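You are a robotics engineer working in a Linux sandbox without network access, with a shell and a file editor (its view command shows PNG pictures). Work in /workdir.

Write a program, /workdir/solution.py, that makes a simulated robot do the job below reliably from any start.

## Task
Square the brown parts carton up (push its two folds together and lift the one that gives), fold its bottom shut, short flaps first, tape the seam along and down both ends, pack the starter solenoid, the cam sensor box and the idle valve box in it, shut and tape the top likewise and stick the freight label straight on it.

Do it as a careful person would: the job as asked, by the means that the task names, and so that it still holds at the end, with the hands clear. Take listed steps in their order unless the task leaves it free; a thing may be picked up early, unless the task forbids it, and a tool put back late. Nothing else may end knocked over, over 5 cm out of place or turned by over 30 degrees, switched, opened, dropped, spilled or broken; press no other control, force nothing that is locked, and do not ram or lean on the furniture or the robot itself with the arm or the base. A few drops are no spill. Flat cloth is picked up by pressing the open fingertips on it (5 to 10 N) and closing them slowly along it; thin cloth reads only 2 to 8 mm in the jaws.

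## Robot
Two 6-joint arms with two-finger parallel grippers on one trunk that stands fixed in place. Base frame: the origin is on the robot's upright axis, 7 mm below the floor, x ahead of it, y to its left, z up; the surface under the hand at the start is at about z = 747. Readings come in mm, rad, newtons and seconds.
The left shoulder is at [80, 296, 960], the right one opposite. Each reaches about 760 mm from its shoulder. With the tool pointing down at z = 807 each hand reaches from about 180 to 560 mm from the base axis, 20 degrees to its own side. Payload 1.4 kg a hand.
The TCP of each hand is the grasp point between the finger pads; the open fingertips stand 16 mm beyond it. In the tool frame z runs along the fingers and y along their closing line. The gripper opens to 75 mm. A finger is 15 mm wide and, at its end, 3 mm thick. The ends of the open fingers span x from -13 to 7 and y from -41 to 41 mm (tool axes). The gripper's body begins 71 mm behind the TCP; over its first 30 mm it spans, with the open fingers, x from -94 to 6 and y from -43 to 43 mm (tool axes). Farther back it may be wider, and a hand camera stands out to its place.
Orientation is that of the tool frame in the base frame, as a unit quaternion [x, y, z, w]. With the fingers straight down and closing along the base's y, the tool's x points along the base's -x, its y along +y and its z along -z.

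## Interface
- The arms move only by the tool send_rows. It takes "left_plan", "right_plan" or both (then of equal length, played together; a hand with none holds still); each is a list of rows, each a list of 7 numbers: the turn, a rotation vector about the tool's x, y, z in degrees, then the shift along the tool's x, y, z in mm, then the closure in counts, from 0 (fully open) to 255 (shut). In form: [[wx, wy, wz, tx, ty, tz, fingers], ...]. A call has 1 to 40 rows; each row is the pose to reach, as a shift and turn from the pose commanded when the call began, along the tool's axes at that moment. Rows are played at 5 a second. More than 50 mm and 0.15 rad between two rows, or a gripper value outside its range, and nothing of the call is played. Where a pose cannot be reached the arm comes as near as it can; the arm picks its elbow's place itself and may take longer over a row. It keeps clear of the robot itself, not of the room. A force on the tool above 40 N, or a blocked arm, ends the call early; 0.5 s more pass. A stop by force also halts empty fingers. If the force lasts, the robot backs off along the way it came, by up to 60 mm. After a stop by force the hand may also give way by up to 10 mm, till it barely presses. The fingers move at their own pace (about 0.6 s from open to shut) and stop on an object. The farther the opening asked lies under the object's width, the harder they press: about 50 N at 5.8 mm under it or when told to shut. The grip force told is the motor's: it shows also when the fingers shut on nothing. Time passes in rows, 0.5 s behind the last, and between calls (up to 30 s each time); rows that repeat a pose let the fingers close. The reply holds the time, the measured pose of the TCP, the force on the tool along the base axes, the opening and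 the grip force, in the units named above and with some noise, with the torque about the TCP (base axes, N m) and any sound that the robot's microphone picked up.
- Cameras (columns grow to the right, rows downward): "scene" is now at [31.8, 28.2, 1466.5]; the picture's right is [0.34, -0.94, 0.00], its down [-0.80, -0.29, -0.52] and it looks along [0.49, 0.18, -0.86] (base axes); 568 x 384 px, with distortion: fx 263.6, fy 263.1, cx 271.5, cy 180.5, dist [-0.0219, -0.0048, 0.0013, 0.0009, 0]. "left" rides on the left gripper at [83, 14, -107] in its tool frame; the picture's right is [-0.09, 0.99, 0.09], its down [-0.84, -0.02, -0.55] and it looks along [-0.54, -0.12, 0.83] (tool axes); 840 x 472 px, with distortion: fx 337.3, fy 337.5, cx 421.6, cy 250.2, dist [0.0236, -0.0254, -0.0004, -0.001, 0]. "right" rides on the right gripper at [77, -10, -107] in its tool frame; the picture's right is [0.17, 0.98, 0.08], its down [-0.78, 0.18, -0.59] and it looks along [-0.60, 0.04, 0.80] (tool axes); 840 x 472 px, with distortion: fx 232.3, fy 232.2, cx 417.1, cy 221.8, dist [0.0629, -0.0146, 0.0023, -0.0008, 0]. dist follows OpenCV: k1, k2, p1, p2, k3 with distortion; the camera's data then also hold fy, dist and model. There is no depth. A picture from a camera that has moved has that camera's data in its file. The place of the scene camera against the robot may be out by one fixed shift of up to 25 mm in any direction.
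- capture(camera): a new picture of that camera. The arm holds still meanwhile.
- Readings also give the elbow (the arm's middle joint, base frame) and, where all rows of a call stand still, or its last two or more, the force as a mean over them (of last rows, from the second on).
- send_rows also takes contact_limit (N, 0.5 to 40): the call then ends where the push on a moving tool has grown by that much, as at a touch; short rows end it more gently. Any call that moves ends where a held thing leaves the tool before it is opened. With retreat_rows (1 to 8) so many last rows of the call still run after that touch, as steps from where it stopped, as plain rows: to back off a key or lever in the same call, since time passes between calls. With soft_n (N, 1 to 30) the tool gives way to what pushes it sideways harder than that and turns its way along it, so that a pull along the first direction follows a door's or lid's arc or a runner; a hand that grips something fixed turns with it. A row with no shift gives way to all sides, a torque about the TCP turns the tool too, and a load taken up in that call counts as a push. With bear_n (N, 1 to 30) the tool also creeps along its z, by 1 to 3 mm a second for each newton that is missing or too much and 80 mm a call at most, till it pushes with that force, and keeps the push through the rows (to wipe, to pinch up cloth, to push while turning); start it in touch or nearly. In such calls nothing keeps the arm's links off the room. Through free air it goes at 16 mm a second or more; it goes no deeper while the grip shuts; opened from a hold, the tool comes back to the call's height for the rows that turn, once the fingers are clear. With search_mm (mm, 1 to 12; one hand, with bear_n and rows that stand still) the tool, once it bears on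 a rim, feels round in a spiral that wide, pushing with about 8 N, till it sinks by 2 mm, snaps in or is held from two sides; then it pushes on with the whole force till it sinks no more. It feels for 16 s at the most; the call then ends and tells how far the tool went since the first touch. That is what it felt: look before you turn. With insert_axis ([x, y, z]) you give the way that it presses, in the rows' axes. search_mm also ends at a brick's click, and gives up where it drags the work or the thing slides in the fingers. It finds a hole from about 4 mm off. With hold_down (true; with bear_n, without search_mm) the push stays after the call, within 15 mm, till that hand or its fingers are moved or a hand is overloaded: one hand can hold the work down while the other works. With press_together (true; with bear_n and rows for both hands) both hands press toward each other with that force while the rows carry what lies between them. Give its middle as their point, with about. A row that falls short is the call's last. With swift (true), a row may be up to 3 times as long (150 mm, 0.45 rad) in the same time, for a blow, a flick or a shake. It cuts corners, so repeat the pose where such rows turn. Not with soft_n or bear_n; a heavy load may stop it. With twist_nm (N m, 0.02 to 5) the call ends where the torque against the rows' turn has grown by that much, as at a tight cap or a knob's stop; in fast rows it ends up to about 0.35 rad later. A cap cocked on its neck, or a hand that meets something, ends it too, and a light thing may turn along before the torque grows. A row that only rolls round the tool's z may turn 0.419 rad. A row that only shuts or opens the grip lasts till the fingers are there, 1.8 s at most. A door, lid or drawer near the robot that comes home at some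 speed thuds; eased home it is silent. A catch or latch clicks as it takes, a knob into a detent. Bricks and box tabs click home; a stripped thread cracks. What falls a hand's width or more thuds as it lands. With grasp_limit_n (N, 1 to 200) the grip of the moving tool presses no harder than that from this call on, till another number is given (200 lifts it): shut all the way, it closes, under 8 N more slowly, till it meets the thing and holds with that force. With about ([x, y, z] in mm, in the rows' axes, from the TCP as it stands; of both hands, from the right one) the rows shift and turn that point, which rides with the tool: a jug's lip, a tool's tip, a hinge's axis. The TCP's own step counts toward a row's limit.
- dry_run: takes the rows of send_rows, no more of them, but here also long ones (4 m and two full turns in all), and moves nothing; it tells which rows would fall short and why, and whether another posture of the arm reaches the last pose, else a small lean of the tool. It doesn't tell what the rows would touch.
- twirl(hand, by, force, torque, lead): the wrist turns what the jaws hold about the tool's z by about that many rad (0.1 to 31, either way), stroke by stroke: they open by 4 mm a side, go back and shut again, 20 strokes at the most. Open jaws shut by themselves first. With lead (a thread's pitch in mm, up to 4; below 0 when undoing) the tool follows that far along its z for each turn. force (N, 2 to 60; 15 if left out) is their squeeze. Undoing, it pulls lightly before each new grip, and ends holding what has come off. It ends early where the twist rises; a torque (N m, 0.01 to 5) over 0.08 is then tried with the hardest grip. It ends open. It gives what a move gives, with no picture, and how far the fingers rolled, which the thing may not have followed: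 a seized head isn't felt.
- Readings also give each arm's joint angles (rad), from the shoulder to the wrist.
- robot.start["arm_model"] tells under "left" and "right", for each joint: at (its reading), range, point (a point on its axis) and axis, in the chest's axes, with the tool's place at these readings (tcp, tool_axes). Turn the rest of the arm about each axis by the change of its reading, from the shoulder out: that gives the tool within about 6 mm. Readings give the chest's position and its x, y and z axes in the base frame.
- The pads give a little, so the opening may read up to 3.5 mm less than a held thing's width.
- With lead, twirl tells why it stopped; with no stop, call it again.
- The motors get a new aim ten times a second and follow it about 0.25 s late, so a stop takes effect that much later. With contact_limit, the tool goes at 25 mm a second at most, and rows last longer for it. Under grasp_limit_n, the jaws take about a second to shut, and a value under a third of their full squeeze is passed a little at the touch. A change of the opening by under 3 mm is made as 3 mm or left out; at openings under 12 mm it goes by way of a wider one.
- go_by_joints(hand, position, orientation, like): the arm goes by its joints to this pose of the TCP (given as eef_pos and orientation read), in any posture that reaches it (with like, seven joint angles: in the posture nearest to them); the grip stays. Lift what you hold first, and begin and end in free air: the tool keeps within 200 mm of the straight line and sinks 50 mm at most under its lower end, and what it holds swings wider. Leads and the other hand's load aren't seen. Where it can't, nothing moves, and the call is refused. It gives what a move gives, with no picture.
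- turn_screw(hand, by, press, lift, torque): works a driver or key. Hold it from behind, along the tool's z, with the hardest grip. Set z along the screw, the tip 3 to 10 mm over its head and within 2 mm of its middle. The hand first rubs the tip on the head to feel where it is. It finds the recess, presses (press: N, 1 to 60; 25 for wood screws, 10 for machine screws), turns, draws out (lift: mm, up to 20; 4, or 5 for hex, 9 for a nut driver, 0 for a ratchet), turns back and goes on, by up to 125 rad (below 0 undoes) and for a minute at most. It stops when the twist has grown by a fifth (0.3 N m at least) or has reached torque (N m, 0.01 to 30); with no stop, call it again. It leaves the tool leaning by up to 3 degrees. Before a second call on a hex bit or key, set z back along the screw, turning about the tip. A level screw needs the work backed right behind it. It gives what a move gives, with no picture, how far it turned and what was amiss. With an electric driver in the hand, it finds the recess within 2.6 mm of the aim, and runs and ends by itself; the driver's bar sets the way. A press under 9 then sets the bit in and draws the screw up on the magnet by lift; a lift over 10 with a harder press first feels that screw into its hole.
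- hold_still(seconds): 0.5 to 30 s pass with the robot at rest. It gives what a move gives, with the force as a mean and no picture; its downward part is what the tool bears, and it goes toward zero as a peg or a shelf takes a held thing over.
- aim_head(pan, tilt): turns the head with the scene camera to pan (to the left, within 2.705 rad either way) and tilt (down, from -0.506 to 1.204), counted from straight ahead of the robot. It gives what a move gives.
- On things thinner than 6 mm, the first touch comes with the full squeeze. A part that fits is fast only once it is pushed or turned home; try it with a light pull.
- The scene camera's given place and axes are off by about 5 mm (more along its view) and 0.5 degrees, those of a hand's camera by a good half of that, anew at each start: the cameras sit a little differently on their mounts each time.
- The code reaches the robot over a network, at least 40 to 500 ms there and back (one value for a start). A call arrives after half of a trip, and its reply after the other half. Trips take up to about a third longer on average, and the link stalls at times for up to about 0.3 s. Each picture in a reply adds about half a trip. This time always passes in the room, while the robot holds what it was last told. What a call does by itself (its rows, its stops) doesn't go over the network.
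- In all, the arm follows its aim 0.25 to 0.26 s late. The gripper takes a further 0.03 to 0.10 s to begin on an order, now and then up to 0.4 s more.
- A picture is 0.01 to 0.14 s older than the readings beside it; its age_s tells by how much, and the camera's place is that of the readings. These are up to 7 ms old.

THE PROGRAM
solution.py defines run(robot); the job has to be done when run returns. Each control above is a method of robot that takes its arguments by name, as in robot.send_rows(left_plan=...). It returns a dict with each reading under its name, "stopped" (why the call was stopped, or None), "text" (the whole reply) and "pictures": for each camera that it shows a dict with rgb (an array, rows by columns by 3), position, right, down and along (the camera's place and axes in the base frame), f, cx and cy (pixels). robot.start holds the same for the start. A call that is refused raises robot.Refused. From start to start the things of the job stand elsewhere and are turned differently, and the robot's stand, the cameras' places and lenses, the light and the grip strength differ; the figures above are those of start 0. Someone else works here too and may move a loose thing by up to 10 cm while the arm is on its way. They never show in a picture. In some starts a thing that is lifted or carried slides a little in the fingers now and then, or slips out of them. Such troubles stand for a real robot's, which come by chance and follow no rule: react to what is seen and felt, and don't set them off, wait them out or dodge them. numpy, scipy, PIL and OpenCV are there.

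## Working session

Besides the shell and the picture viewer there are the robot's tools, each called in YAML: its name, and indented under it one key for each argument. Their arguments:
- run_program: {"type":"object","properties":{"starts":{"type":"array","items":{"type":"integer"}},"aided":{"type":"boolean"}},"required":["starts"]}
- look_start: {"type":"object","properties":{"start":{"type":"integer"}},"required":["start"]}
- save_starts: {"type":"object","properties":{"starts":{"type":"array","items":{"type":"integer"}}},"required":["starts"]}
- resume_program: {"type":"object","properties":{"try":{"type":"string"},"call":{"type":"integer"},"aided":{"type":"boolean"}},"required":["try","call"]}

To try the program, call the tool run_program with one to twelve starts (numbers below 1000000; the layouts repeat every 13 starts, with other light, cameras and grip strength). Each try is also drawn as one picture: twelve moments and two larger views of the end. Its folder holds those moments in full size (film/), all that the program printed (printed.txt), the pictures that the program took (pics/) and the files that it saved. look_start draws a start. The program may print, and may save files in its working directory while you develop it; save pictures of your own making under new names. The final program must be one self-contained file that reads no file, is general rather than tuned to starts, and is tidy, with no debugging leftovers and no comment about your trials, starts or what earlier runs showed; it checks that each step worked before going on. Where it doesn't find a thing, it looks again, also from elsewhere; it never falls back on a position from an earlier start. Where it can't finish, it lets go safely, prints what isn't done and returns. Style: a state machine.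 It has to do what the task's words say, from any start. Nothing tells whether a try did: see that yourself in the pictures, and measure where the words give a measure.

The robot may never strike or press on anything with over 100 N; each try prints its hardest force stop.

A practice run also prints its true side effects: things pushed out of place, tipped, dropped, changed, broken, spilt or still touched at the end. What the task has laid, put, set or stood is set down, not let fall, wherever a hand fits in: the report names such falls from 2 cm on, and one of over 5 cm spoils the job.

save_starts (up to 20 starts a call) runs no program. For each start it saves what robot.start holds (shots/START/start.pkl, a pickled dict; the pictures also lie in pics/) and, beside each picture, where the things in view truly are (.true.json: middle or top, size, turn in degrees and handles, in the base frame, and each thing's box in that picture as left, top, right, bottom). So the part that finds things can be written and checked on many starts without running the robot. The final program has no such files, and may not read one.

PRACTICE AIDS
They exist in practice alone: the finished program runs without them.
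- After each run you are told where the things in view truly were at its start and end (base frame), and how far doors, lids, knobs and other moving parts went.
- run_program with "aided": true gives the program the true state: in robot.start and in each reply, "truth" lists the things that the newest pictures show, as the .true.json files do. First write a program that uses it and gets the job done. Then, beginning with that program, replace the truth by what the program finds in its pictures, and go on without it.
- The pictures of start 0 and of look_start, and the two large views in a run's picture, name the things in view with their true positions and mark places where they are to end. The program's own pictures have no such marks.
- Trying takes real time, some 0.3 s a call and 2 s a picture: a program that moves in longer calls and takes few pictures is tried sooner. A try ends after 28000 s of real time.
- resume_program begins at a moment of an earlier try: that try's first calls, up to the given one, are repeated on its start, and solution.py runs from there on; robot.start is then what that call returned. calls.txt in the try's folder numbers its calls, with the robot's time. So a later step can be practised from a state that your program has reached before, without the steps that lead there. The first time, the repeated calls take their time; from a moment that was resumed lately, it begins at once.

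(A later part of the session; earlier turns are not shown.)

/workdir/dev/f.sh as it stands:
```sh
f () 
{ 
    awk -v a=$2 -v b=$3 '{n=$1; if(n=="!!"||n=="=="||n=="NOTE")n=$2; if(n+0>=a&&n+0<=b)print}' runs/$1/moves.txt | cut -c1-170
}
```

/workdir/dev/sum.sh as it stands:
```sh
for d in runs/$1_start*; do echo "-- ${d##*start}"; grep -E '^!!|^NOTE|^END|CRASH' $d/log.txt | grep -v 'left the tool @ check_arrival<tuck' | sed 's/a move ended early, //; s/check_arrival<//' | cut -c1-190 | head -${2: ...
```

run_program:
  starts: [110,111,112,113,114,115,116,117,118,119,120,121]
  aided: true

```text
start 110: the program ran to its end; ended at 1244 s after 463 calls; force stops 0; side effects: none; picture: runs/108_start110/film.png
truly, at the start (base frame, mm): starter solenoid middle [554.0, 126.0, 767.0], turned 176.0 degrees; brown parts carton inside top [459.0, -88.0, 828.0], turned -112.0 degrees; cam sensor box middle [575.0, 363.0, 765.0], turned -165.0 degrees; idle valve box middle [439.0, 149.0, 770.0], turned -160.0 degrees; freight label middle [680.0, 131.0, 819.0], turned -93.0 degrees; brown parts carton back bottom flap middle [356.0, -220.0, 755.0], turned to 0.0 degrees (shut 90.0, open 0.0); brown parts carton front bottom flap middle [415.0, -71.0, 746.0], turned to 0.0 degrees (shut 90.0, open 0.0); brown parts carton left bottom flap middle [432.0, -40.0, 753.0], turned to 0.0 degrees (shut 90.0, open 0.0); brown parts carton right bottom flap middle [347.0, -254.0, 749.0], turned to -0.0 degrees (shut 90.0, open 0.0); brown parts carton back wall middle [441.0, -253.0, 755.0], turned to 178.0 degrees (shut 90.0, open 0.0); brown parts carton left wall middle [513.0, -72.0, 753.0], turned to 2.0 degrees (shut 90.0, open 0.0); brown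 parts carton back top flap middle [526.0, -287.0, 755.0], turned to 0.0 degrees (shut 90.0, open 0.0); brown parts carton front top flap middle [585.0, -139.0, 746.0], turned to 0.0 degrees (shut 90.0, open 0.0); brown parts carton left top flap middle [594.0, -104.0, 753.0], turned to 0.0 degrees (shut 90.0, open 0.0)
truly, at the end (base frame, mm): brown parts carton middle [581.0, -56.0, 796.0], turned -38.0 degrees; idle valve box middle [465.0, -89.0, 777.0], turned 145.0 degrees; freight label middle [514.0, -150.0, 849.0], turned -129.0 degrees
truly, parts that move: brown parts carton back bottom flap turns from 90 (shut) to 0 (open) degrees: 0 at the start, -2.3 to 90.3 on the way, 90 at the end; brown parts carton front bottom flap turns from 90 (shut) to 0 (open) degrees: 0 at the start, 0 to 90.3 on the way, 90 at the end; brown parts carton left bottom flap turns from 90 (shut) to 0 (open) degrees: 0 at the start, -5.6 to 155.5 on the way, 89.7 at the end; brown parts carton right bottom flap turns from 90 (shut) to 0 (open) degrees: -0 at the start, -0 to 153.1 on the way, 89.7 at the end; brown parts carton back wall turns from 90 (shut) to 0 (open) degrees: 178 at the start, 45 to 178 on the way, 90.9 at the end; brown parts carton left wall turns from 90 (shut) to 0 (open) degrees: 2 at the start, 2 to 135 on the way, 89.1 at the end; brown parts carton back top flap turns from 90 (shut) to 0 (open) degrees: 0 at the start, -3.7 to 90.3 on the way, 90.2 at the end; brown parts carton front top flap turns from 90 (shut) to 0 (open) degrees: 0 at the start, -0.3 to 90.3 on the way, 90.2 at the end
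The carton is packed, taped and labelled.

start 111: the program ran to its end; ended at 1311 s after 528 calls; force stops 0; side effects: none; picture: runs/108_start111/film.png
truly, at the start (base frame, mm): starter solenoid middle [422.0, 299.0, 772.0], turned 122.0 degrees; brown parts carton inside top [463.0, -127.0, 831.0], turned -112.0 degrees; cam sensor box middle [339.0, 111.0, 769.0], turned 102.0 degrees; idle valve box middle [445.0, 78.0, 774.0], turned -4.0 degrees; freight label middle [569.0, 213.0, 823.0], turned -103.0 degrees; brown parts carton back bottom flap middle [360.0, -258.0, 759.0], turned to 0.0 degrees (shut 90.0, open 0.0); brown parts carton front bottom flap middle [420.0, -110.0, 750.0], turned to 0.0 degrees (shut 90.0, open 0.0); brown parts carton left bottom flap middle [436.0, -79.0, 756.0], turned to 0.0 degrees (shut 90.0, open 0.0); brown parts carton right bottom flap middle [351.0, -292.0, 753.0], turned to -0.0 degrees (shut 90.0, open 0.0); brown parts carton back wall middle [445.0, -292.0, 759.0], turned to 178.0 degrees (shut 90.0, open 0.0); brown parts carton left wall middle [517.0, -111.0, 756.0], turned to 2.0 degrees (shut 90.0, open 0.0); label feeder middle [594.0, 207.0, 785.0], turned -103.0 degrees; brown parts carton back top flap middle [530.0, -326.0, 759.0], turned to 0.0 degrees (shut 90.0, open 0.0); brown parts carton front top flap middle [589.0, -178.0, 750.0], turned to 0.0 degrees (shut 90.0, open 0.0); brown parts carton left top flap middle [599.0, -144.0, 756.0], turned to 0.0 degrees (shut 90.0, open 0.0)
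truly, at the end (base frame, mm): brown parts carton middle [537.0, -113.0, 800.0], turned -43.0 degrees; idle valve box middle [433.0, -120.0, 781.0], turned -40.0 degrees; freight label middle [458.0, -205.0, 853.0], turned -133.0 degrees; red tape gun middle [456.0, -521.0, 777.0], turned 44.0 degrees; label feeder middle [594.0, 207.0, 785.0], turned -103.0 degrees
truly, parts that move: brown parts carton back bottom flap turns from 90 (shut) to 0 (open) degrees: 0 at the start, -2.4 to 90.3 on the way, 90 at the end; brown parts carton front bottom flap turns from 90 (shut) to 0 (open) degrees: 0 at the start, 0 to 90.3 on the way, 90 at the end; brown parts carton left bottom flap turns from 90 (shut) to 0 (open) degrees: 0 at the start, -5.7 to 155.7 on the way, 89.7 at the end; brown parts carton right bottom flap turns from 90 (shut) to 0 (open) degrees: -0 at the start, -0 to 155.5 on the way, 89.7 at the end; brown parts carton back wall turns from 90 (shut) to 0 (open) degrees: 178 at the start, 45 to 178 on the way, 90.8 at the end; brown parts carton left wall turns from 90 (shut) to 0 (open) degrees: 2 at the start, 2 to 135 on the way, 89.2 at the end; brown parts carton back top flap turns from 90 (shut) to 0 (open) degrees: 0 at the start, -2.4 to 90.3 on the way, 90.2 at the end; brown parts carton front top flap turns from 90 (shut) to 0 (open) degrees: 0 at the start, -0.6 to 90.3 on the way, 90.2 at the end
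Trouble in taping the bottom: a move ended early, stopped in row 11 (right hand): the held thing left the tool.
Trouble in packing the parts: the idle valve box is not in the hand as it should be.
Trouble in packing the parts: the idle valve box is not in the hand as it should be.
The carton is packed, taped and labelled.

start 112: the program ran to its end; ended at 1240 s after 483 calls; force stops 0; side effects: none; picture: runs/108_start112/film.png
truly, at the start (base frame, mm): brown parts carton middle [378.0, -123.0, 734.0], turned -96.0 degrees; starter solenoid middle [320.0, 281.0, 756.0], turned 68.0 degrees; brown parts carton inside top [334.0, -118.0, 816.0], turned -96.0 degrees; cam sensor box middle [309.0, 148.0, 752.0], turned 46.0 degrees; idle valve box middle [412.0, 137.0, 757.0], turned 110.0 degrees; freight label middle [549.0, 137.0, 808.0], turned -69.0 degrees; brown parts carton left bottom flap middle [295.0, -79.0, 741.0], turned to 0.0 degrees (shut 90.0, open 0.0); brown parts carton front bottom flap middle [287.0, -113.0, 734.0], turned to 0.0 degrees (shut 90.0, open 0.0); brown parts carton left wall middle [382.0, -88.0, 741.0], turned to 2.0 degrees (shut 90.0, open 0.0); brown parts carton back bottom flap middle [271.0, -272.0, 744.0], turned to 0.0 degrees (shut 90.0, open 0.0); label feeder middle [574.0, 146.0, 770.0], turned -69.0 degrees; brown parts carton left top flap middle [469.0, -97.0, 741.0], turned to 0.0 degrees (shut 90.0, open 0.0); brown parts carton front top flap middle [469.0, -132.0, 734.0], turned to 0.0 degrees (shut 90.0, open 0.0); brown parts carton back wall middle [362.0, -282.0, 744.0], turned to 178.0 degrees (shut 90.0, open 0.0); brown parts carton back top flap middle [453.0, -291.0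, 744.0], turned to 0.0 degrees (shut 90.0, open 0.0)
truly, at the end (base frame, mm): brown parts carton middle [546.0, -60.0, 785.0], turned -39.0 degrees; idle valve box middle [435.0, -82.0, 764.0], turned 140.0 degrees; freight label middle [474.0, -152.0, 837.0], turned -129.0 degrees; red tape gun middle [467.0, -463.0, 761.0], turned -19.0 degrees; label feeder middle [574.0, 146.0, 770.0], turned -69.0 degrees
truly, parts that move: brown parts carton left bottom flap turns from 90 (shut) to 0 (open) degrees: 0 at the start, -5.6 to 156.3 on the way, 89.7 at the end; brown parts carton front bottom flap turns from 90 (shut) to 0 (open) degrees: 0 at the start, 0 to 90.3 on the way, 90 at the end; brown parts carton left wall turns from 90 (shut) to 0 (open) degrees: 2 at the start, 2 to 135 on the way, 89 at the end; brown parts carton back bottom flap turns from 90 (shut) to 0 (open) degrees: 0 at the start, -2.5 to 90.3 on the way, 90 at the end; brown parts carton left top flap turns from 90 (shut) to 0 (open) degrees: 0 at the start, -2.4 to 112.4 on the way, 89.9 at the end; brown parts carton front top flap turns from 90 (shut) to 0 (open) degrees: 0 at the start, -0.9 to 90.3 on the way, 90.2 at the end; brown parts carton back wall turns from 90 (shut) to 0 (open) degrees: 178 at the start, 45 to 178 on the way, 91 at the end; brown parts carton back top flap turns from 90 (shut) to 0 (open) degrees: 0 at the start, -3 to 90.3 on the way, 90.2 at the end
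Trouble in packing the parts: a move ended early, stopped in row 5 (left hand): the held thing left the tool.
The carton is packed, taped and labelled.

start 113: the program ran to its end; ended at 1323 s after 483 calls; force stops 0; side effects: none; picture: runs/108_start113/film.png
truly, at the start (base frame, mm): brown parts carton middle [380.0, -138.0, 751.0], turned -95.0 degrees; starter solenoid middle [358.0, 230.0, 772.0], turned -124.0 degrees; brown parts carton inside top [336.0, -134.0, 832.0], turned -95.0 degrees; cam sensor box middle [284.0, 119.0, 770.0], turned 133.0 degrees; idle valve box middle [368.0, 33.0, 776.0], turned 108.0 degrees; freight label middle [517.0, 132.0, 824.0], turned -95.0 degrees; brown parts carton left bottom flap middle [296.0, -96.0, 757.0], turned to 0.0 degrees (shut 90.0, open 0.0); brown parts carton front bottom flap middle [289.0, -130.0, 751.0], turned to 0.0 degrees (shut 90.0, open 0.0); brown parts carton left wall middle [383.0, -103.0, 757.0], turned to 2.0 degrees (shut 90.0, open 0.0); brown parts carton back bottom flap middle [277.0, -290.0, 760.0], turned to 0.0 degrees (shut 90.0, open 0.0); brown parts carton left top flap middle [470.0, -110.0, 757.0], turned to 0.0 degrees (shut 90.0, open 0.0); brown parts carton back wall middle [368.0, -297.0, 760.0], turned to 178.0 degrees (shut 90.0, open 0.0); brown parts carton front top flap middle [471.0, -145.0, 751.0], turned to 0.0 degrees (shut 90.0, open 0.0); brown parts carton back top flap middle [459.0, -304.0, 760.0], turned to 0.0 degrees (shut 90.0, open 0.0); label feeder middle [543.0, 130.0, 786.0], turned -95.0 degrees
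truly, at the end (base frame, mm): idle valve box middle [429.0, -82.0, 783.0], turned 146.0 degrees; freight label middle [460.0, -154.0, 854.0], turned -126.0 degrees; red tape gun middle [374.0, -543.0, 778.0], turned 2.0 degrees; label feeder middle [543.0, 131.0, 786.0], turned -95.0 degrees
truly, parts that move: brown parts carton left bottom flap turns from 90 (shut) to 0 (open) degrees: 0 at the start, -5.8 to 155 on the way, 89.7 at the end; brown parts carton front bottom flap turns from 90 (shut) to 0 (open) degrees: 0 at the start, 0 to 90.3 on the way, 90 at the end; brown parts carton left wall turns from 90 (shut) to 0 (open) degrees: 2 at the start, 2 to 135 on the way, 89 at the end; brown parts carton back bottom flap turns from 90 (shut) to 0 (open) degrees: 0 at the start, -2.2 to 90.3 on the way, 90 at the end; brown parts carton left top flap turns from 90 (shut) to 0 (open) degrees: 0 at the start, 0 to 114.2 on the way, 89.9 at the end; brown parts carton back wall turns from 90 (shut) to 0 (open) degrees: 178 at the start, 45 to 178 on the way, 91 at the end; brown parts carton front top flap turns from 90 (shut) to 0 (open) degrees: 0 at the start, -0.2 to 90.3 on the way, 90.2 at the end; brown parts carton back top flap turns from 90 (shut) to 0 (open) degrees: 0 at the start, -2.4 to 90.3 on the way, 90.2 at the end
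Trouble in turning the carton over: the carton has slipped from the fingers.
The carton is packed, taped and labelled.

start 114: the program ran to its end; ended at 384 s after 166 calls; force stops 0; side effects: none; picture: runs/108_start114/film.png
truly, at the start (base frame, mm): brown parts carton middle [407.0, 10.0, 745.0], turned -108.0 degrees; starter solenoid middle [401.0, 238.0, 767.0], turned -20.0 degrees; brown parts carton inside top [364.0, 24.0, 827.0], turned -108.0 degrees; cam sensor box middle [281.0, 241.0, 763.0], turned 118.0 degrees; idle valve box middle [336.0, 362.0, 768.0], turned -166.0 degrees; freight label middle [487.0, 390.0, 819.0], turned -82.0 degrees; brown parts carton back bottom flap middle [271.0, -114.0, 755.0], turned to 0.0 degrees (shut 90.0, open 0.0); brown parts carton front bottom flap middle [320.0, 38.0, 745.0], turned to 0.0 degrees (shut 90.0, open 0.0); brown parts carton left bottom flap middle [334.0, 70.0, 752.0], turned to 0.0 degrees (shut 90.0, open 0.0); brown parts carton back wall middle [358.0, -142.0, 755.0], turned to 178.0 degrees (shut 90.0, open 0.0); brown parts carton left wall middle [417.0, 43.0, 752.0], turned to 2.0 degrees (shut 90.0, open 0.0); brown parts carton back top flap middle [444.0, -170.0, 755.0], turned to 0.0 degrees (shut 90.0, open 0.0); brown parts carton front top flap middle [494.0, -18.0, 745.0], turned to 0.0 degrees (shut 90.0, open 0.0); brown parts carton left top flap middle [501.0, 16.0, 752.0], turned to 0.0 degrees (shut 90.0, open 0.0); label feeder middle [512.0, 394.0, 781.0], turned -82.0 degrees
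truly, at the end (base frame, mm): brown parts carton middle [611.0, -130.0, 875.0], turned 100.0 degrees; starter solenoid middle [401.0, 238.0, 767.0], turned -20.0 degrees; brown parts carton inside top [530.0, -144.0, 920.0], turned 100.0 degrees; cam sensor box middle [281.0, 241.0, 763.0], turned 118.0 degrees; idle valve box middle [336.0, 362.0, 768.0], turned -166.0 degrees; freight label middle [487.0, 390.0, 819.0], turned -82.0 degrees; label feeder middle [512.0, 394.0, 781.0], turned -82.0 degrees; red tape gun middle [451.0, -561.0, 772.0], turned 31.0 degrees
truly, parts that move: brown parts carton back bottom flap turns from 90 (shut) to 0 (open) degrees: 0 at the start, 0 to 38.9 on the way, 15.8 at the end; brown parts carton front bottom flap turns from 90 (shut) to 0 (open) degrees: 0 at the start, -0.7 to 4.7 on the way, -0.7 at the end; brown parts carton left bottom flap turns from 90 (shut) to 0 (open) degrees: 0 at the start, -3.7 to 2.7 on the way, 1.5 at the end; brown parts carton back wall turns from 90 (shut) to 0 (open) degrees: 178 at the start, 45 to 178 on the way, 91.2 at the end; brown parts carton left wall turns from 90 (shut) to 0 (open) degrees: 2 at the start, 2 to 135 on the way, 88.8 at the end; brown parts carton back top flap turns from 90 (shut) to 0 (open) degrees: 0 at the start, -2 to 13.1 on the way, -0.3 at the end; brown parts carton front top flap turns from 90 (shut) to 0 (open) degrees: 0 at the start, -3.1 to 2.1 on the way, 1.3 at the end; brown parts carton left top flap turns from 90 (shut) to 0 (open) degrees: 0 at the start, -1.4 to 4 on the way, -1.3 at the end
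Trouble in folding the short bottom flaps: something keeps a flap from folding.
Trouble in folding the short bottom flaps: a pose is out of the left hand's reach.
Trouble in folding the short bottom flaps: a pose is out of the left hand's reach.
Trouble in folding the short bottom flaps: a pose is out of the left hand's reach.
Trouble in folding the short bottom flaps: a pose is out of the left hand's reach.
Trouble in folding the short bottom flaps: a short flap is out of reach.
Not done: folding the short bottom flaps, folding the long bottom flaps, taping the bottom, turning the carton over, packing the parts, folding the short top flaps, folding the long top flaps, taping the top, sticking the label on, putting the tape gun back.

start 115: the program ran to its end; ended at 1604 s after 547 calls; force stops 0; side effects: none; picture: runs/108_start115/film.png
truly, at the start (base frame, mm): brown parts carton middle [411.0, -131.0, 740.0], turned -90.0 degrees; starter solenoid middle [385.0, 127.0, 763.0], turned -130.0 degrees; brown parts carton inside top [367.0, -130.0, 822.0], turned -90.0 degrees; cam sensor box middle [608.0, 79.0, 757.0], turned 121.0 degrees; idle valve box middle [451.0, 251.0, 762.0], turned -146.0 degrees; freight label middle [647.0, 199.0, 814.0], turned -113.0 degrees; brown parts carton front bottom flap middle [320.0, -130.0, 740.0], turned to 0.0 degrees (shut 90.0, open 0.0); brown parts carton left bottom flap middle [324.0, -95.0, 747.0], turned to 0.0 degrees (shut 90.0, open 0.0); brown parts carton back bottom flap middle [319.0, -290.0, 750.0], turned to 0.0 degrees (shut 90.0, open 0.0); brown parts carton left wall middle [412.0, -96.0, 747.0], turned to 2.0 degrees (shut 90.0, open 0.0); brown parts carton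 back wall middle [410.0, -291.0, 750.0], turned to 178.0 degrees (shut 90.0, open 0.0); brown parts carton left top flap middle [499.0, -96.0, 747.0], turned to 0.0 degrees (shut 90.0, open 0.0); brown parts carton front top flap middle [503.0, -131.0, 740.0], turned to 0.0 degrees (shut 90.0, open 0.0); brown parts carton back top flap middle [501.0, -291.0, 750.0], turned to 0.0 degrees (shut 90.0, open 0.0)
truly, at the end (base frame, mm): brown parts carton middle [566.0, 17.0, 791.0], turned -33.0 degrees; brown parts carton inside top [521.0, -51.0, 746.0], turned -33.0 degrees; idle valve box middle [464.0, -8.0, 769.0], turned 141.0 degrees; freight label middle [504.0, -85.0, 843.0], turned -123.0 degrees; red tape gun middle [512.0, -535.0, 767.0], turned 41.0 degrees
truly, parts that move: brown parts carton front bottom flap turns from 90 (shut) to 0 (open) degrees: 0 at the start, 0 to 90.3 on the way, 90 at the end; brown parts carton left bottom flap turns from 90 (shut) to 0 (open) degrees: 0 at the start, -5.6 to 156.5 on the way, 89.7 at the end; brown parts carton back bottom flap turns from 90 (shut) to 0 (open) degrees: 0 at the start, -2.2 to 90.3 on the way, 90.1 at the end; brown parts carton left wall turns from 90 (shut) to 0 (open) degrees: 2 at the start, 2 to 135 on the way, 89.2 at the end; brown parts carton back wall turns from 90 (shut) to 0 (open) degrees: 178 at the start, 45 to 178 on the way, 90.8 at the end; brown parts carton left top flap turns from 90 (shut) to 0 (open) degrees: 0 at the start, -1.7 to 113.4 on the way, 89.9 at the end; brown parts carton front top flap turns from 90 (shut) to 0 (open) degrees: 0 at the start, -0.3 to 90.3 on the way, 90.2 at the end; brown parts carton back top flap turns from 90 (shut) to 0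 (open) degrees: 0 at the start, -1.1 to 90.3 on the way, 90.2 at the end
Trouble in taping the bottom: a move ended early, stopped in row 34 (right hand): the held thing left the tool.
Trouble in packing the parts: the idle valve box is not in the hand as it should be.
The carton is packed, taped and labelled.

start 116: the program ran to its end; ended at 427 s after 196 calls; force stops 0; side effects: none; picture: runs/108_start116/film.png
truly, at the start (base frame, mm): brown parts carton middle [414.0, -91.0, 748.0], turned -92.0 degrees; starter solenoid middle [389.0, 261.0, 768.0], turned 132.0 degrees; brown parts carton inside top [370.0, -90.0, 829.0], turned -92.0 degrees; cam sensor box middle [354.0, 73.0, 765.0], turned -13.0 degrees; idle valve box middle [506.0, 108.0, 770.0], turned 21.0 degrees; freight label middle [529.0, 262.0, 821.0], turned -101.0 degrees; brown parts carton front bottom flap middle [323.0, -88.0, 748.0], turned to 0.0 degrees (shut 90.0, open 0.0); brown parts carton left bottom flap middle [328.0, -53.0, 754.0], turned to 0.0 degrees (shut 90.0, open 0.0); brown parts carton left wall middle [416.0, -56.0, 754.0], turned to 2.0 degrees (shut 90.0, open 0.0); brown parts carton back bottom flap middle [317.0, -248.0, 757.0], turned to 0.0 degrees (shut 90.0, open 0.0); brown parts carton back wall middle [408.0, -251.0, 757.0], turned to 178.0 degrees (shut 90.0, open 0.0); brown parts carton left top flap middle [503.0, -60.0, 754.0], turned to 0.0 degrees (shut 90.0, open 0.0); brown parts carton front top flap middle [506.0, -95.0, 748.0], turned to 0.0 degrees (shut 90.0, open 0.0); brown parts carton back top flap middle [500.0, -255.0, 757.0], turned to 0.0 degrees (shut 90.0, open 0.0); label feeder middle [554.0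, 257.0, 783.0], turned -101.0 degrees
truly, at the end (base frame, mm): brown parts carton middle [529.0, -31.0, 877.0], turned 146.0 degrees; starter solenoid middle [389.0, 261.0, 768.0], turned 132.0 degrees; brown parts carton inside top [483.0, -99.0, 922.0], turned 146.0 degrees; cam sensor box middle [369.0, 124.0, 765.0], turned -12.0 degrees; idle valve box middle [506.0, 108.0, 770.0], turned 21.0 degrees; freight label middle [529.0, 262.0, 821.0], turned -101.0 degrees; label feeder middle [554.0, 257.0, 783.0], turned -101.0 degrees; red tape gun middle [443.0, -557.0, 775.0], turned 32.0 degrees
truly, parts that move: brown parts carton front bottom flap turns from 90 (shut) to 0 (open) degrees: 0 at the start, 0 to 0.3 on the way, 0.3 at the end; brown parts carton left bottom flap turns from 90 (shut) to 0 (open) degrees: 0 at the start, -5.7 to 156.2 on the way, 85.7 at the end; brown parts carton left wall turns from 90 (shut) to 0 (open) degrees: 2 at the start, 2 to 135 on the way, 88.8 at the end; brown parts carton back bottom flap turns from 90 (shut) to 0 (open) degrees: 0 at the start, -2.9 to 86.8 on the way, 46 at the end; brown parts carton back wall turns from 90 (shut) to 0 (open) degrees: 178 at the start, 45 to 178 on the way, 91.2 at the end; brown parts carton left top flap turns from 90 (shut) to 0 (open) degrees: 0 at the start, 0 to 0 on the way, 0 at the end; brown parts carton front top flap turns from 90 (shut) to 0 (open) degrees: 0 at the start, 0 to 4.4 on the way, 2.2 at the end; brown parts carton back top flap turns from 90 (shut) to 0 (open) degrees: 0 at the start, -0.7 to 1.4 on the way, -0.4 at the end
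Trouble in folding the long bottom flaps: no flap of the carton is within reach.
Trouble in folding the long bottom flaps: no flap of the carton is within reach.
Trouble in folding the long bottom flaps: no flap of the carton is within reach.
Trouble in folding the long bottom flaps: no flap of the carton is within reach.
Trouble in folding the long bottom flaps: no flap of the carton is within reach.
Trouble in folding the long bottom flaps: no flap of the carton is within reach.
Not done: folding the long bottom flaps, taping the bottom, turning the carton over, packing the parts, folding the short top flaps, folding the long top flaps, taping the top, sticking the label on, putting the tape gun back.

start 117: the program ran to its end; ended at 1386 s after 492 calls; force stops 0; side effects: none; picture: runs/108_start117/film.png
truly, at the start (base frame, mm): brown parts carton middle [472.0, -12.0, 748.0], turned -106.0 degrees; starter solenoid middle [343.0, 258.0, 771.0], turned -37.0 degrees; brown parts carton inside top [429.0, 1.0, 830.0], turned -106.0 degrees; cam sensor box middle [445.0, 380.0, 765.0], turned 40.0 degrees; idle valve box middle [448.0, 286.0, 770.0], turned -88.0 degrees; freight label middle [559.0, 237.0, 822.0], turned -125.0 degrees; brown parts carton back bottom flap middle [340.0, -140.0, 758.0], turned to 0.0 degrees (shut 90.0, open 0.0); brown parts carton right bottom flap middle [334.0, -175.0, 751.0], turned to -0.0 degrees (shut 90.0, open 0.0); brown parts carton front bottom flap middle [384.0, 14.0, 748.0], turned to 0.0 degrees (shut 90.0, open 0.0); brown parts carton left bottom flap middle [397.0, 46.0, 755.0], turned to 0.0 degrees (shut 90.0, open 0.0); brown parts carton back wall middle [427.0,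 -165.0, 758.0], turned to 178.0 degrees (shut 90.0, open 0.0); brown parts carton left wall middle [481.0, 22.0, 755.0], turned to 2.0 degrees (shut 90.0, open 0.0); brown parts carton back top flap middle [515.0, -191.0, 758.0], turned to 0.0 degrees (shut 90.0, open 0.0); brown parts carton front top flap middle [559.0, -37.0, 748.0], turned to 0.0 degrees (shut 90.0, open 0.0); brown parts carton left top flap middle [565.0, -2.0, 755.0], turned to 0.0 degrees (shut 90.0, open 0.0)
truly, at the end (base frame, mm): brown parts carton middle [533.0, -5.0, 799.0], turned -31.0 degrees; idle valve box middle [430.0, -59.0, 777.0], turned 152.0 degrees; freight label middle [476.0, -106.0, 852.0], turned -121.0 degrees; label feeder middle [580.0, 222.0, 784.0], turned -125.0 degrees
truly, parts that move: brown parts carton back bottom flap turns from 90 (shut) to 0 (open) degrees: 0 at the start, -2.7 to 90.3 on the way, 90 at the end; brown parts carton right bottom flap turns from 90 (shut) to 0 (open) degrees: -0 at the start, -0 to 153.2 on the way, 89.7 at the end; brown parts carton front bottom flap turns from 90 (shut) to 0 (open) degrees: 0 at the start, 0 to 90.3 on the way, 90 at the end; brown parts carton left bottom flap turns from 90 (shut) to 0 (open) degrees: 0 at the start, -5.7 to 156.1 on the way, 89.7 at the end; brown parts carton back wall turns from 90 (shut) to 0 (open) degrees: 178 at the start, 45 to 178 on the way, 90.8 at the end; brown parts carton left wall turns from 90 (shut) to 0 (open) degrees: 2 at the start, 2 to 135 on the way, 89.2 at the end; brown parts carton back top flap turns from 90 (shut) to 0 (open) degrees: 0 at the start, -1.4 to 90.3 on the way, 90.2 at the end; brown parts carton front top flap turns from 90 (shut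) to 0 (open) degrees: 0 at the start, -0.4 to 90.3 on the way, 90.2 at the end
The carton is packed, taped and labelled.

start 118: the program ran to its end; ended at 1315 s after 504 calls; force stops 0; side effects: none; picture: runs/108_start118/film.png
truly, at the start (base frame, mm): brown parts carton middle [507.0, -181.0, 739.0], turned -121.0 degrees; starter solenoid middle [403.0, 139.0, 761.0], turned -6.0 degrees; brown parts carton inside top [469.0, -158.0, 821.0], turned -121.0 degrees; cam sensor box middle [401.0, 310.0, 757.0], turned 66.0 degrees; idle valve box middle [541.0, 74.0, 762.0], turned 10.0 degrees; freight label middle [493.0, 260.0, 812.0], turned -98.0 degrees; brown parts carton front bottom flap middle [429.0, -134.0, 739.0], turned to 0.0 degrees (shut 90.0, open 0.0); brown parts carton back bottom flap middle [347.0, -272.0, 748.0], turned to 0.0 degrees (shut 90.0, open 0.0); brown parts carton left bottom flap middle [450.0, -106.0, 746.0], turned to 0.0 degrees (shut 90.0, open 0.0); brown parts carton right bottom flap middle [333.0, -304.0, 742.0], turned to -0.0 degrees (shut 90.0, open 0.0); brown parts carton back wall middle [426.0, -318.0, 748.0], turned to 178.0 degrees (shut 90.0, open 0.0); brown parts carton left wall middle [525.0, -151.0, 746.0], turned to 2.0 degrees (shut 90.0, open 0.0); brown parts carton front top flap middle [586.0, -228.0, 739.0], turned to 0.0 degrees (shut 90.0, open 0.0); brown parts carton left top flap middle [601.0, -195.0, 746.0], turned to 0.0 degrees (shut 90.0, open 0.0); brown parts carton back top flap middle [504.0, -365.0, 748.0], turned to 0.0 degrees (shut 90.0, open 0.0); label feeder middle [518.0, 257.0, 775.0], turned -98.0 degrees
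truly, at the end (base frame, mm): brown parts carton middle [573.0, -87.0, 790.0], turned -40.0 degrees; brown parts carton inside top [520.0, -149.0, 745.0], turned -40.0 degrees; idle valve box middle [461.0, -119.0, 769.0], turned -40.0 degrees; freight label middle [545.0, -125.0, 842.0], turned -130.0 degrees; label feeder middle [518.0, 257.0, 775.0], turned -98.0 degrees; red tape gun middle [395.0, -538.0, 766.0], turned 17.0 degrees
truly, parts that move: brown parts carton front bottom flap turns from 90 (shut) to 0 (open) degrees: 0 at the start, 0 to 90.3 on the way, 90 at the end; brown parts carton back bottom flap turns from 90 (shut) to 0 (open) degrees: 0 at the start, -2.1 to 90.3 on the way, 90 at the end; brown parts carton left bottom flap turns from 90 (shut) to 0 (open) degrees: 0 at the start, -5.6 to 155.7 on the way, 89.7 at the end; brown parts carton right bottom flap turns from 90 (shut) to 0 (open) degrees: -0 at the start, -0 to 154.1 on the way, 89.7 at the end; brown parts carton back wall turns from 90 (shut) to 0 (open) degrees: 178 at the start, 45 to 178 on the way, 90.8 at the end; brown parts carton left wall turns from 90 (shut) to 0 (open) degrees: 2 at the start, 2 to 135 on the way, 89.2 at the end; brown parts carton front top flap turns from 90 (shut) to 0 (open) degrees: 0 at the start, -0.8 to 90.3 on the way, 90.2 at the end; brown parts carton left top flap turns from 90 (shut) to 0 (open) degrees: 0 at the start, -1.4 to 113.9 on the way, 89.9 at the end
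Trouble in packing the parts: a move ended early, stopped in row 6 (left hand): the held thing left the tool.
The carton is packed, taped and labelled.

start 119: the program ran to its end; ended at 1478 s after 527 calls; force stops 0; side effects: none; picture: runs/108_start119/film.png
truly, at the start (base frame, mm): brown parts carton middle [365.0, -111.0, 748.0], turned -109.0 degrees; starter solenoid middle [512.0, 120.0, 770.0], turned -110.0 degrees; brown parts carton inside top [323.0, -96.0, 830.0], turned -109.0 degrees; cam sensor box middle [597.0, 25.0, 766.0], turned 97.0 degrees; idle valve box middle [606.0, 248.0, 771.0], turned -39.0 degrees; freight label middle [737.0, -60.0, 822.0], turned -138.0 degrees; brown parts carton back wall middle [313.0, -262.0, 758.0], turned to 178.0 degrees (shut 90.0, open 0.0); brown parts carton back top flap middle [400.0, -292.0, 758.0], turned to 0.0 degrees (shut 90.0, open 0.0); brown parts carton left wall middle [376.0, -78.0, 755.0], turned to 2.0 degrees (shut 90.0, open 0.0); brown parts carton back bottom flap middle [227.0, -233.0, 758.0], turned to 0.0 degrees (shut 90.0, open 0.0); brown parts carton front top flap middle [451.0, -140.0, 748.0], turned to 0.0 degrees (shut 90.0, open 0.0); brown parts carton left top flap middle [459.0, -106.0, 755.0], turned to 0.0 degrees (shut 90.0, open 0.0); brown parts carton front bottom flap middle [278.0, -81.0, 748.0], turned to 0.0 degrees (shut 90.0, open 0.0); brown parts carton left bottom flap middle [293.0, -49.0, 755.0], turned to 0.0 degrees (shut 90.0, open 0.0); red tape gun middle [241.0, -475.0, 776.0], turned 2.0 degrees; leaflet middle [622.0, -489.0, 879.0], turned -123.0 degrees
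truly, at the end (base frame, mm): brown parts carton middle [515.0, -95.0, 799.0], turned -45.0 degrees; idle valve box middle [411.0, -113.0, 779.0], turned 141.0 degrees; freight label middle [435.0, -182.0, 851.0], turned -133.0 degrees; red tape gun middle [290.0, -623.0, 796.0], turned 85.0 degrees
truly, parts that move: brown parts carton back wall turns from 90 (shut) to 0 (open) degrees: 178 at the start, 45 to 178 on the way, 92.4 at the end; brown parts carton back top flap turns from 90 (shut) to 0 (open) degrees: 0 at the start, -1 to 90.3 on the way, 90.2 at the end; brown parts carton left wall turns from 90 (shut) to 0 (open) degrees: 2 at the start, 2 to 135 on the way, 87.6 at the end; brown parts carton back bottom flap turns from 90 (shut) to 0 (open) degrees: 0 at the start, -2.3 to 90.3 on the way, 90 at the end; brown parts carton front top flap turns from 90 (shut) to 0 (open) degrees: 0 at the start, -0.3 to 90.3 on the way, 90.2 at the end; brown parts carton left top flap turns from 90 (shut) to 0 (open) degrees: 0 at the start, -1.8 to 115.1 on the way, 89.9 at the end; brown parts carton front bottom flap turns from 90 (shut) to 0 (open) degrees: 0 at the start, -0.1 to 90.3 on the way, 90 at the end; brown parts carton left bottom flap turns from 90 (shut) to 0 (open) degrees: 0 at the start, -5.8 to 154.4 on the way, 89.7 at the end
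Trouble in putting the tape gun back: the tape gun does not lie as it did.
Trouble in putting the tape gun back: the tape gun lies on a wrong side.
Trouble in putting the tape gun back: the tape gun lies on a wrong side.
Trouble in putting the tape gun back: the tape gun lies on a wrong side.
Trouble in putting the tape gun back: the tape gun lies on a wrong side.
Trouble in putting the tape gun back: the tape gun lies on a wrong side.
Not done: putting the tape gun back.

start 120: the program ran to its end; ended at 1161 s after 452 calls; force stops 0; side effects: none; picture: runs/108_start120/film.png
truly, at the start (base frame, mm): brown parts carton middle [473.0, -12.0, 749.0], turned -85.0 degrees; starter solenoid middle [269.0, 169.0, 771.0], turned -92.0 degrees; brown parts carton inside top [429.0, -16.0, 830.0], turned -85.0 degrees; cam sensor box middle [403.0, 209.0, 767.0], turned -46.0 degrees; idle valve box middle [433.0, 325.0, 772.0], turned -56.0 degrees; freight label middle [591.0, 174.0, 822.0], turned -100.0 degrees; brown parts carton front bottom flap middle [382.0, -20.0, 749.0], turned to 0.0 degrees (shut 90.0, open 0.0); brown parts carton left bottom flap middle [383.0, 15.0, 755.0], turned to 0.0 degrees (shut 90.0, open 0.0); brown parts carton back bottom flap middle [397.0, -179.0, 758.0], turned to 0.0 degrees (shut 90.0, open 0.0); brown parts carton left wall middle [470.0, 23.0, 755.0], turned to 2.0 degrees (shut 90.0, open 0.0); brown parts carton back wall middle [488.0, -171.0, 758.0], turned to 178.0 degrees (shut 90.0, open 0.0); brown parts carton left top flap middle [557.0, 31.0, 755.0], turned to 0.0 degrees (shut 90.0, open 0.0); brown parts carton front top flap middle [564.0, -4.0, 749.0], turned to 0.0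 degrees (shut 90.0, open 0.0); brown parts carton back top flap middle [579.0, -163.0, 758.0], turned to 0.0 degrees (shut 90.0, open 0.0); label feeder middle [617.0, 170.0, 784.0], turned -100.0 degrees
truly, at the end (base frame, mm): brown parts carton middle [535.0, -71.0, 799.0], turned -41.0 degrees; idle valve box middle [422.0, -88.0, 780.0], turned -39.0 degrees; freight label middle [460.0, -161.0, 852.0], turned -130.0 degrees; red tape gun middle [465.0, -460.0, 776.0], turned 57.0 degrees; label feeder middle [617.0, 170.0, 784.0], turned -100.0 degrees
truly, parts that move: brown parts carton front bottom flap turns from 90 (shut) to 0 (open) degrees: 0 at the start, 0 to 90.3 on the way, 90 at the end; brown parts carton left bottom flap turns from 90 (shut) to 0 (open) degrees: 0 at the start, -5.7 to 156.1 on the way, 89.7 at the end; brown parts carton back bottom flap turns from 90 (shut) to 0 (open) degrees: 0 at the start, -2.4 to 90.3 on the way, 90 at the end; brown parts carton left wall turns from 90 (shut) to 0 (open) degrees: 2 at the start, 2 to 135 on the way, 89.2 at the end; brown parts carton back wall turns from 90 (shut) to 0 (open) degrees: 178 at the start, 45 to 178 on the way, 90.8 at the end; brown parts carton left top flap turns from 90 (shut) to 0 (open) degrees: 0 at the start, -2.5 to 111.3 on the way, 89.9 at the end; brown parts carton front top flap turns from 90 (shut) to 0 (open) degrees: 0 at the start, 0 to 90.3 on the way, 90.2 at the end; brown parts carton back top flap turns from 90 (shut) to 0 (open) degrees: 0 at the start, -1.9 to 90.3 on the way, 90.2 at the end
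The carton is packed, taped and labelled.

start 121: the program ran to its end; ended at 1263 s after 478 calls; force stops 0; side effects: none; picture: runs/108_start121/film.png
truly, at the start (base frame, mm): brown parts carton middle [457.0, -135.0, 747.0], turned -73.0 degrees; starter solenoid middle [523.0, 266.0, 768.0], turned 67.0 degrees; brown parts carton inside top [414.0, -147.0, 828.0], turned -73.0 degrees; cam sensor box middle [398.0, 67.0, 767.0], turned -36.0 degrees; idle valve box middle [515.0, 100.0, 772.0], turned -178.0 degrees; freight label middle [692.0, 113.0, 820.0], turned -83.0 degrees; brown parts carton left bottom flap middle [363.0, -126.0, 753.0], turned to 0.0 degrees (shut 90.0, open 0.0); brown parts carton front bottom flap middle [369.0, -161.0, 747.0], turned to 0.0 degrees (shut 90.0, open 0.0); brown parts carton left wall middle [447.0, -101.0, 753.0], turned to 2.0 degrees (shut 90.0, open 0.0); brown parts carton back bottom flap middle [415.0, -314.0, 756.0], turned to 0.0 degrees (shut 90.0, open 0.0); brown parts carton left top flap middle [530.0, -76.0, 753.0], turned to 0.0 degrees (shut 90.0, open 0.0); brown parts carton back wall middle [502.0, -288.0, 756.0], turned to 178.0 degrees (shut 90.0, open 0.0); brown parts carton front top flap middle [544.0, -109.0, 747.0], turned to 0.0 degrees (shut 90.0, open 0.0); brown parts carton back top flap middle [590.0, -262.0, 756.0], turned to 0.0 degrees (shut 90.0, open 0.0)
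truly, at the end (base frame, mm): brown parts carton middle [595.0, -31.0, 797.0], turned -34.0 degrees; brown parts carton inside top [548.0, -98.0, 753.0], turned -34.0 degrees; idle valve box middle [497.0, -60.0, 779.0], turned 144.0 degrees; freight label middle [533.0, -129.0, 850.0], turned -124.0 degrees
truly, parts that move: brown parts carton left bottom flap turns from 90 (shut) to 0 (open) degrees: 0 at the start, -5.6 to 154.1 on the way, 89.7 at the end; brown parts carton front bottom flap turns from 90 (shut) to 0 (open) degrees: 0 at the start, 0 to 90.3 on the way, 90 at the end; brown parts carton left wall turns from 90 (shut) to 0 (open) degrees: 2 at the start, 2 to 135 on the way, 89.3 at the end; brown parts carton back bottom flap turns from 90 (shut) to 0 (open) degrees: 0 at the start, -3 to 90.3 on the way, 90 at the end; brown parts carton left top flap turns from 90 (shut) to 0 (open) degrees: 0 at the start, -0.5 to 113.6 on the way, 89.9 at the end; brown parts carton back wall turns from 90 (shut) to 0 (open) degrees: 178 at the start, 45 to 178 on the way, 90.7 at the end; brown parts carton front top flap turns from 90 (shut) to 0 (open) degrees: 0 at the start, -1.2 to 90.3 on the way, 90.2 at the end; brown parts carton back top flap turns from 90 (shut) to 0 (open) degrees: 0 at the start, -1.7 to 90.3 on the way, 90.2 at the end
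The carton is packed, taped and labelled.
```

```bash
cd /workdir && bash dev/sum.sh 108
```

```text
-- 110
END 463 done 1244 s cpu 201
-- 111
!! 197 stopped in row 11 (right hand): the held thing left the tool @ travel<reach_for_carton<shut_flaps
!! 309 the idle valve box is not in the hand as it should be @ check_held<fetch<restage<pack
!! 318 the idle valve box is not in the hand as it should be @ check_held<fetch<restage<pack
END 528 done 1311 s cpu 144
-- 112
!! 270 stopped in row 5 (left hand): the held thing left the tool @ travel<put_in<pack
END 483 done 1240 s cpu 124
-- 113
!! 263 the carton has slipped from the fingers @ turn_over<step<run<run
END 483 done 1322 s cpu 168
-- 114
!! 96 something keeps a flap from folding @ bend<bend_short<fold_bottom_short<step
!! 109 a pose is out of the left hand's reach @ tuck<fold_bottom_short<step<run
!! 125 a pose is out of the left hand's reach @ tuck<fold_bottom_short<step<run
!! 141 a pose is out of the left hand's reach @ tuck<fold_bottom_short<step<run
!! 157 a pose is out of the left hand's reach @ tuck<fold_bottom_short<step<run
!! 165 a short flap is out of reach @ handiest<tuck<fold_bottom_short<step
END 166 fold_bottom_short 384 s cpu 29
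-- 115
!! 226 stopped in row 34 (right hand): the held thing left the tool @ travel<tape<tape_bottom
!! 307 the idle valve box is not in the hand as it should be @ check_held<fetch<put_in<pack
END 547 done 1603 s cpu 203
-- 116
!! 185 no flap of the carton is within reach @ carry<settle<ready_for_tape<fold_long
!! 187 no flap of the carton is within reach @ carry<settle<ready_for_tape<fold_long
!! 189 no flap of the carton is within reach @ carry<settle<ready_for_tape<fold_long
!! 191 no flap of the carton is within reach @ carry<settle<ready_for_tape<fold_long
!! 193 no flap of the carton is within reach @ carry<settle<ready_for_tape<fold_long
!! 195 no flap of the carton is within reach @ carry<settle<ready_for_tape<fold_long
END 196 fold_bottom_long 427 s cpu 42
-- 117
END 492 done 1385 s cpu 130
-- 118
NOTE 286 ['heard: thud']
!! 286 stopped in row 6 (left hand): the held thing left the tool @ travel<put_in<pack
END 504 done 1315 s cpu 208
-- 119
!! 511 the tape gun does not lie as it did @ put_gun_back<step<run<run
!! 514 the tape gun lies on a wrong side @ right_gun<put_gun_back<step<run
!! 517 the tape gun lies on a wrong side @ right_gun<put_gun_back<step<run
!! 520 the tape gun lies on a wrong side @ right_gun<put_gun_back<step<run
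!! 523 the tape gun lies on a wrong side @ right_gun<put_gun_back<step<run
!! 526 the tape gun lies on a wrong side @ right_gun<put_gun_back<step<run
END 527 put_gun_back 1478 s cpu 169
-- 120
END 452 done 1161 s cpu 86
-- 121
END 478 done 1263 s cpu 173
```

```bash
cd /workdir; . dev/f.sh; f 108_start114 84 112 | cut -c1-150; echo; awk '{n=$1; if(n=="!!"||n=="=="||n=="NOTE")n=$2; if(n+0>=150&&n+0<=187)print}' runs/108_start116/log.txt | cut -c1-170; echo; f 108_start119 494 514 | cut -c1-150
```

```text
  84 carry<stand r[432 10 1013] d[8 5 23] r[2 -3 0] F[1 0 6] o2.5
  85 unpinch<carry r[429 8 1004] d[4 2 14] r[1 -2 0] F[0 0 1] o40.3
  86 unpinch<carry r[389 7 1010] d[3 1 -2] r[0 0 0] F[0 0 0] o40.6
  87 travel<park r[150 -592 1005] d[1 2 -1] r[0 0 0] F[-1 2 0] o40.6
88  seen 0 [472 -98 114] d [32 12 24] 77 [0 0 0 0] [48 47] | W=78  |[569 -79 875] y112 t90
== 88 fold_bottom_short 0 199 s cpu 24
88 bend 1 0
  89 travel<reach_for_carton r[392 0 1033] d[-1 -1 2] r[0 -1 0] F[3 2 1] o40.6
  91 pinch<bend r[412 6 995] d[-2 1 3] r[0 0 0] F[0 1 1] o40.6
  92 pinch<bend r[412 6 991] d[-2 1 -1] r[0 0 0] F[0 0 1] o2.5
  93 bend<bend_short r[462 -34 1030] d[25 14 66] r[3 -19 2] F[1 3 15] o15.4
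  94 bend<bend_short r[456 1 1036] d[33 18 47] r[5 -13 3] F[-1 1 4] o2.8
  95 unpinch<bend r[426 -14 997] d[3 2 8] r[0 -1 0] F[0 0 2] o19.9
  96 unpinch<bend r[410 -36 1025] d[2 1 -1] r[0 0 0] F[2 2 0] o19.9
!! 96 something keeps a flap from folding @ bend<bend_short<fold_bottom_short<step
== 96 fold_bottom_short 1 224 s cpu 24
  97 withdraw<step l[324 415 1001] d[1 -2 -3] r[0 0 0] F[0 1 1] o0.0 r[410 -36 1025] d[2 1 -1] r[0 0 0] F[0 0 -1] o19.9
  98 withdraw<step r[409 -36 1026] d[2 1 0] r[0 0 0] F[1 1 0] o39.8
  99 back_off<withdraw r[393 -56 1114] d[0 0 1] r[0 0 0] F[-1 0 -1] o39.8
  100 travel<park r[148 -595 1005] d[-1 -1 0] r[0 0 0] F[1 -1 0] o39.8
101  seen 0 [493 -108 115] d [21 -9 2] 87 [18 0 0 0] [73 74] | W=88  |[584 -71 875] y115 t90
101 tuck 0 1
101 steady 1
101 steady 1
  102 travel<reach_for_carton r[517 -224 1027] d[1 -2 2] r[0 -1 0] F[2 0 1] o39.8
  104 pinch<steady r[540 -214 992] d[-2 -3 2] r[0 0 0] F[-1 0 0] o39.8
  105 pinch<steady r[541 -214 992] d[-1 -3 2] r[0 0 0] F[-1 0 0] o2.5
  106 steady<<genexpr> r[541 -214 990] d[-2 -2 0] r[0 0 0] F[-2 0 6] o2.5
  107 travel<reach_for_carton l[409 32 1031] d[-1 1 0] r[0 0 0] F[-2 2 -1] o75.0
  109 tuck<fold_bottom_short l[423 20 968] d[-2 28 62] r[2 -3 1] F[-7 11 22] o73.9
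!! 109 a pose is out of the left hand's reach @ tuck<fold_bottom_short<step<run
== 109 fold_bottom_short 2 252 s cpu 25
  110 withdraw<step l[423 20 968] d[-2 28 62] r[2 -3 1] F[-7 12 23] o73.9 r[546 -232 990] d[4 -21 0] r[-3 -1 -2] F[2 -5 4] o2.8
  111 withdraw<step l[423 20 968] d[-2 28 62] r[2 -3 1] F[-6 12 22] o73.9
  112 back_off<withdraw l[396 34 1030] d[1 -1 -3] r[0 0 0] F[0 -1 0] o75.0

158  seen 0 [433 -112 106] d [-5 -2 3] 86 [88 0 88 0] [87 86] | W=88  |[519 -91 877] y103 t90
== 158 fold_bottom_long 0 344 s cpu 29
158  place settle [480 -105 144] 16
158 carry [480 -105 144]
169  seen 0 [477 -106 145] d [-3 -1 1] 86 [88 0 88 0] [79] |  |[529 -36 877] y144 t90
169 bend 1 1
179  seen 0 [478 -107 146] d [2 -1 1] 87 [88 36 88 0] [72 73] |  |[527 -35 877] y145 t90
179 press_shut 1 1
185  seen 0 [522 -85 101] d [44 22 -44] 82 [88 47 88 0] [30] |  |[529 -31 877] y146 t90
185  place settle [480 -105 144] 16
185 carry [480 -105 144]
!! 185 no flap of the carton is within reach @ carry<settle<ready_for_tape<fold_long
== 185 fold_bottom_long 1 407 s cpu 36
187  seen 0 [521 -85 103] d [-2 0 1] 81 [88 47 88 0] [69 65] |  |[529 -31 877] y146 t90
187  place settle [480 -105 144] 16
187 carry [480 -105 144]
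!! 187 no flap of the carton is within reach @ carry<settle<ready_for_tape<fold_long
== 187 fold_bottom_long 2 412 s cpu 38

  494 lay_gun<move_gun r[283 -583 826] d[11 1 34] r[-1 -7 4] F[-1 0 6] o21.8
  495 lay_gun<move_gun r[277 -589 812] d[5 -5 19] r[-2 -4 1] F[0 0 2] o54.7
  496 lay_gun<move_gun r[271 -585 852] d[0 -1 0] r[0 0 0] F[-1 -1 -1] o54.7
496 move_gun [232 -484 39]
496 draw_out
496  place draw_out [0 -40 0] 22
  497 travel<draw_out r[308 -510 841] d[1 0 -1] r[0 0 0] F[1 0 0] o0.0
  498 draw_out<draw_gun_out r[294 -565 789] d[-13 -15 -13] r[-4 4 -2] F[-1 0 1] o0.0
  499 draw_out<draw_gun_out r[294 -565 825] d[0 0 -3] r[0 0 0] F[0 0 -1] o0.0
  500 travel<park r[168 -575 1000] d[1 0 -1] r[0 0 0] F[0 0 0] o0.0
500 seek_all_over
501  locate gun [330 -614 43] 1.0 0.86 T[344 -609 776 43 0]
501 move_gun [232 -484 39]
  502 travel<lift_gun r[317 -648 840] d[-1 0 2] r[0 1 0] F[0 0 1] o55.2
503  confirm gun [330 -614 43] [334 -614 43] 1.0 0.82 T[344 -609 776 43 0]
  504 descend<lift_gun r[321 -649 780] d[-1 -1 2] r[0 0 0] F[0 0 0] o55.2
  505 lift_gun<move_gun r[322 -648 780] d[0 -1 1] r[0 0 0] F[0 0 1] o21.8
  506 move_gun<put_gun_back r[286 -597 831] d[9 -2 24] r[-2 -5 2] F[0 1 2] o21.8
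  507 lay_gun<move_gun r[288 -599 829] d[11 -4 37] r[-3 -7 3] F[-2 0 7] o21.8
  508 lay_gun<move_gun r[283 -600 814] d[6 -5 22] r[-2 -4 1] F[-1 0 0] o55.0
  509 lay_gun<move_gun r[277 -591 846] d[0 4 -6] r[2 0 0] F[1 0 -3] o55.0
  510 travel<park r[167 -574 1001] d[1 1 -1] r[0 0 0] F[-1 0 -1] o54.7
510 seek_all_over
511  locate gun [270 -640 -96] 1.0 0.55 T[290 -623 796 85 90]
511  fallen True (20.8, -90) [283 -627 86] T[290 -623 796 85 90]
!! 511 the tape gun does not lie as it did @ put_gun_back<step<run<run
== 511 put_gun_back 1 1447 s cpu 157
  512 withdraw<step l[325 430 1007] d[0 -1 -2] r[0 0 0] F[0 0 0] o14.4 r[167 -574 1001] d[1 1 -1] r[0 0 0] F[0 0 -1] o54.7
513  seen 0 [454 -153 -45] d [0 0 0] 90 [90 90 90 90] [98] |  |[515 -95 799] y-45 t90
513 seek_all_over
514  locate gun [270 -640 -96] 1.0 0.54 T[290 -623 796 85 90]
514  fallen True (20.8, -90) [281 -628 84] T[290 -623 796 85 90]
514 roll_gun
514  place roll_gun [400 -440 -120] -4
514 draw_out
514  place draw_out [70 -7 0] -20
!! 514 the tape gun lies on a wrong side @ right_gun<put_gun_back<step<run
== 514 put_gun_back 2 1452 s cpu 160
```

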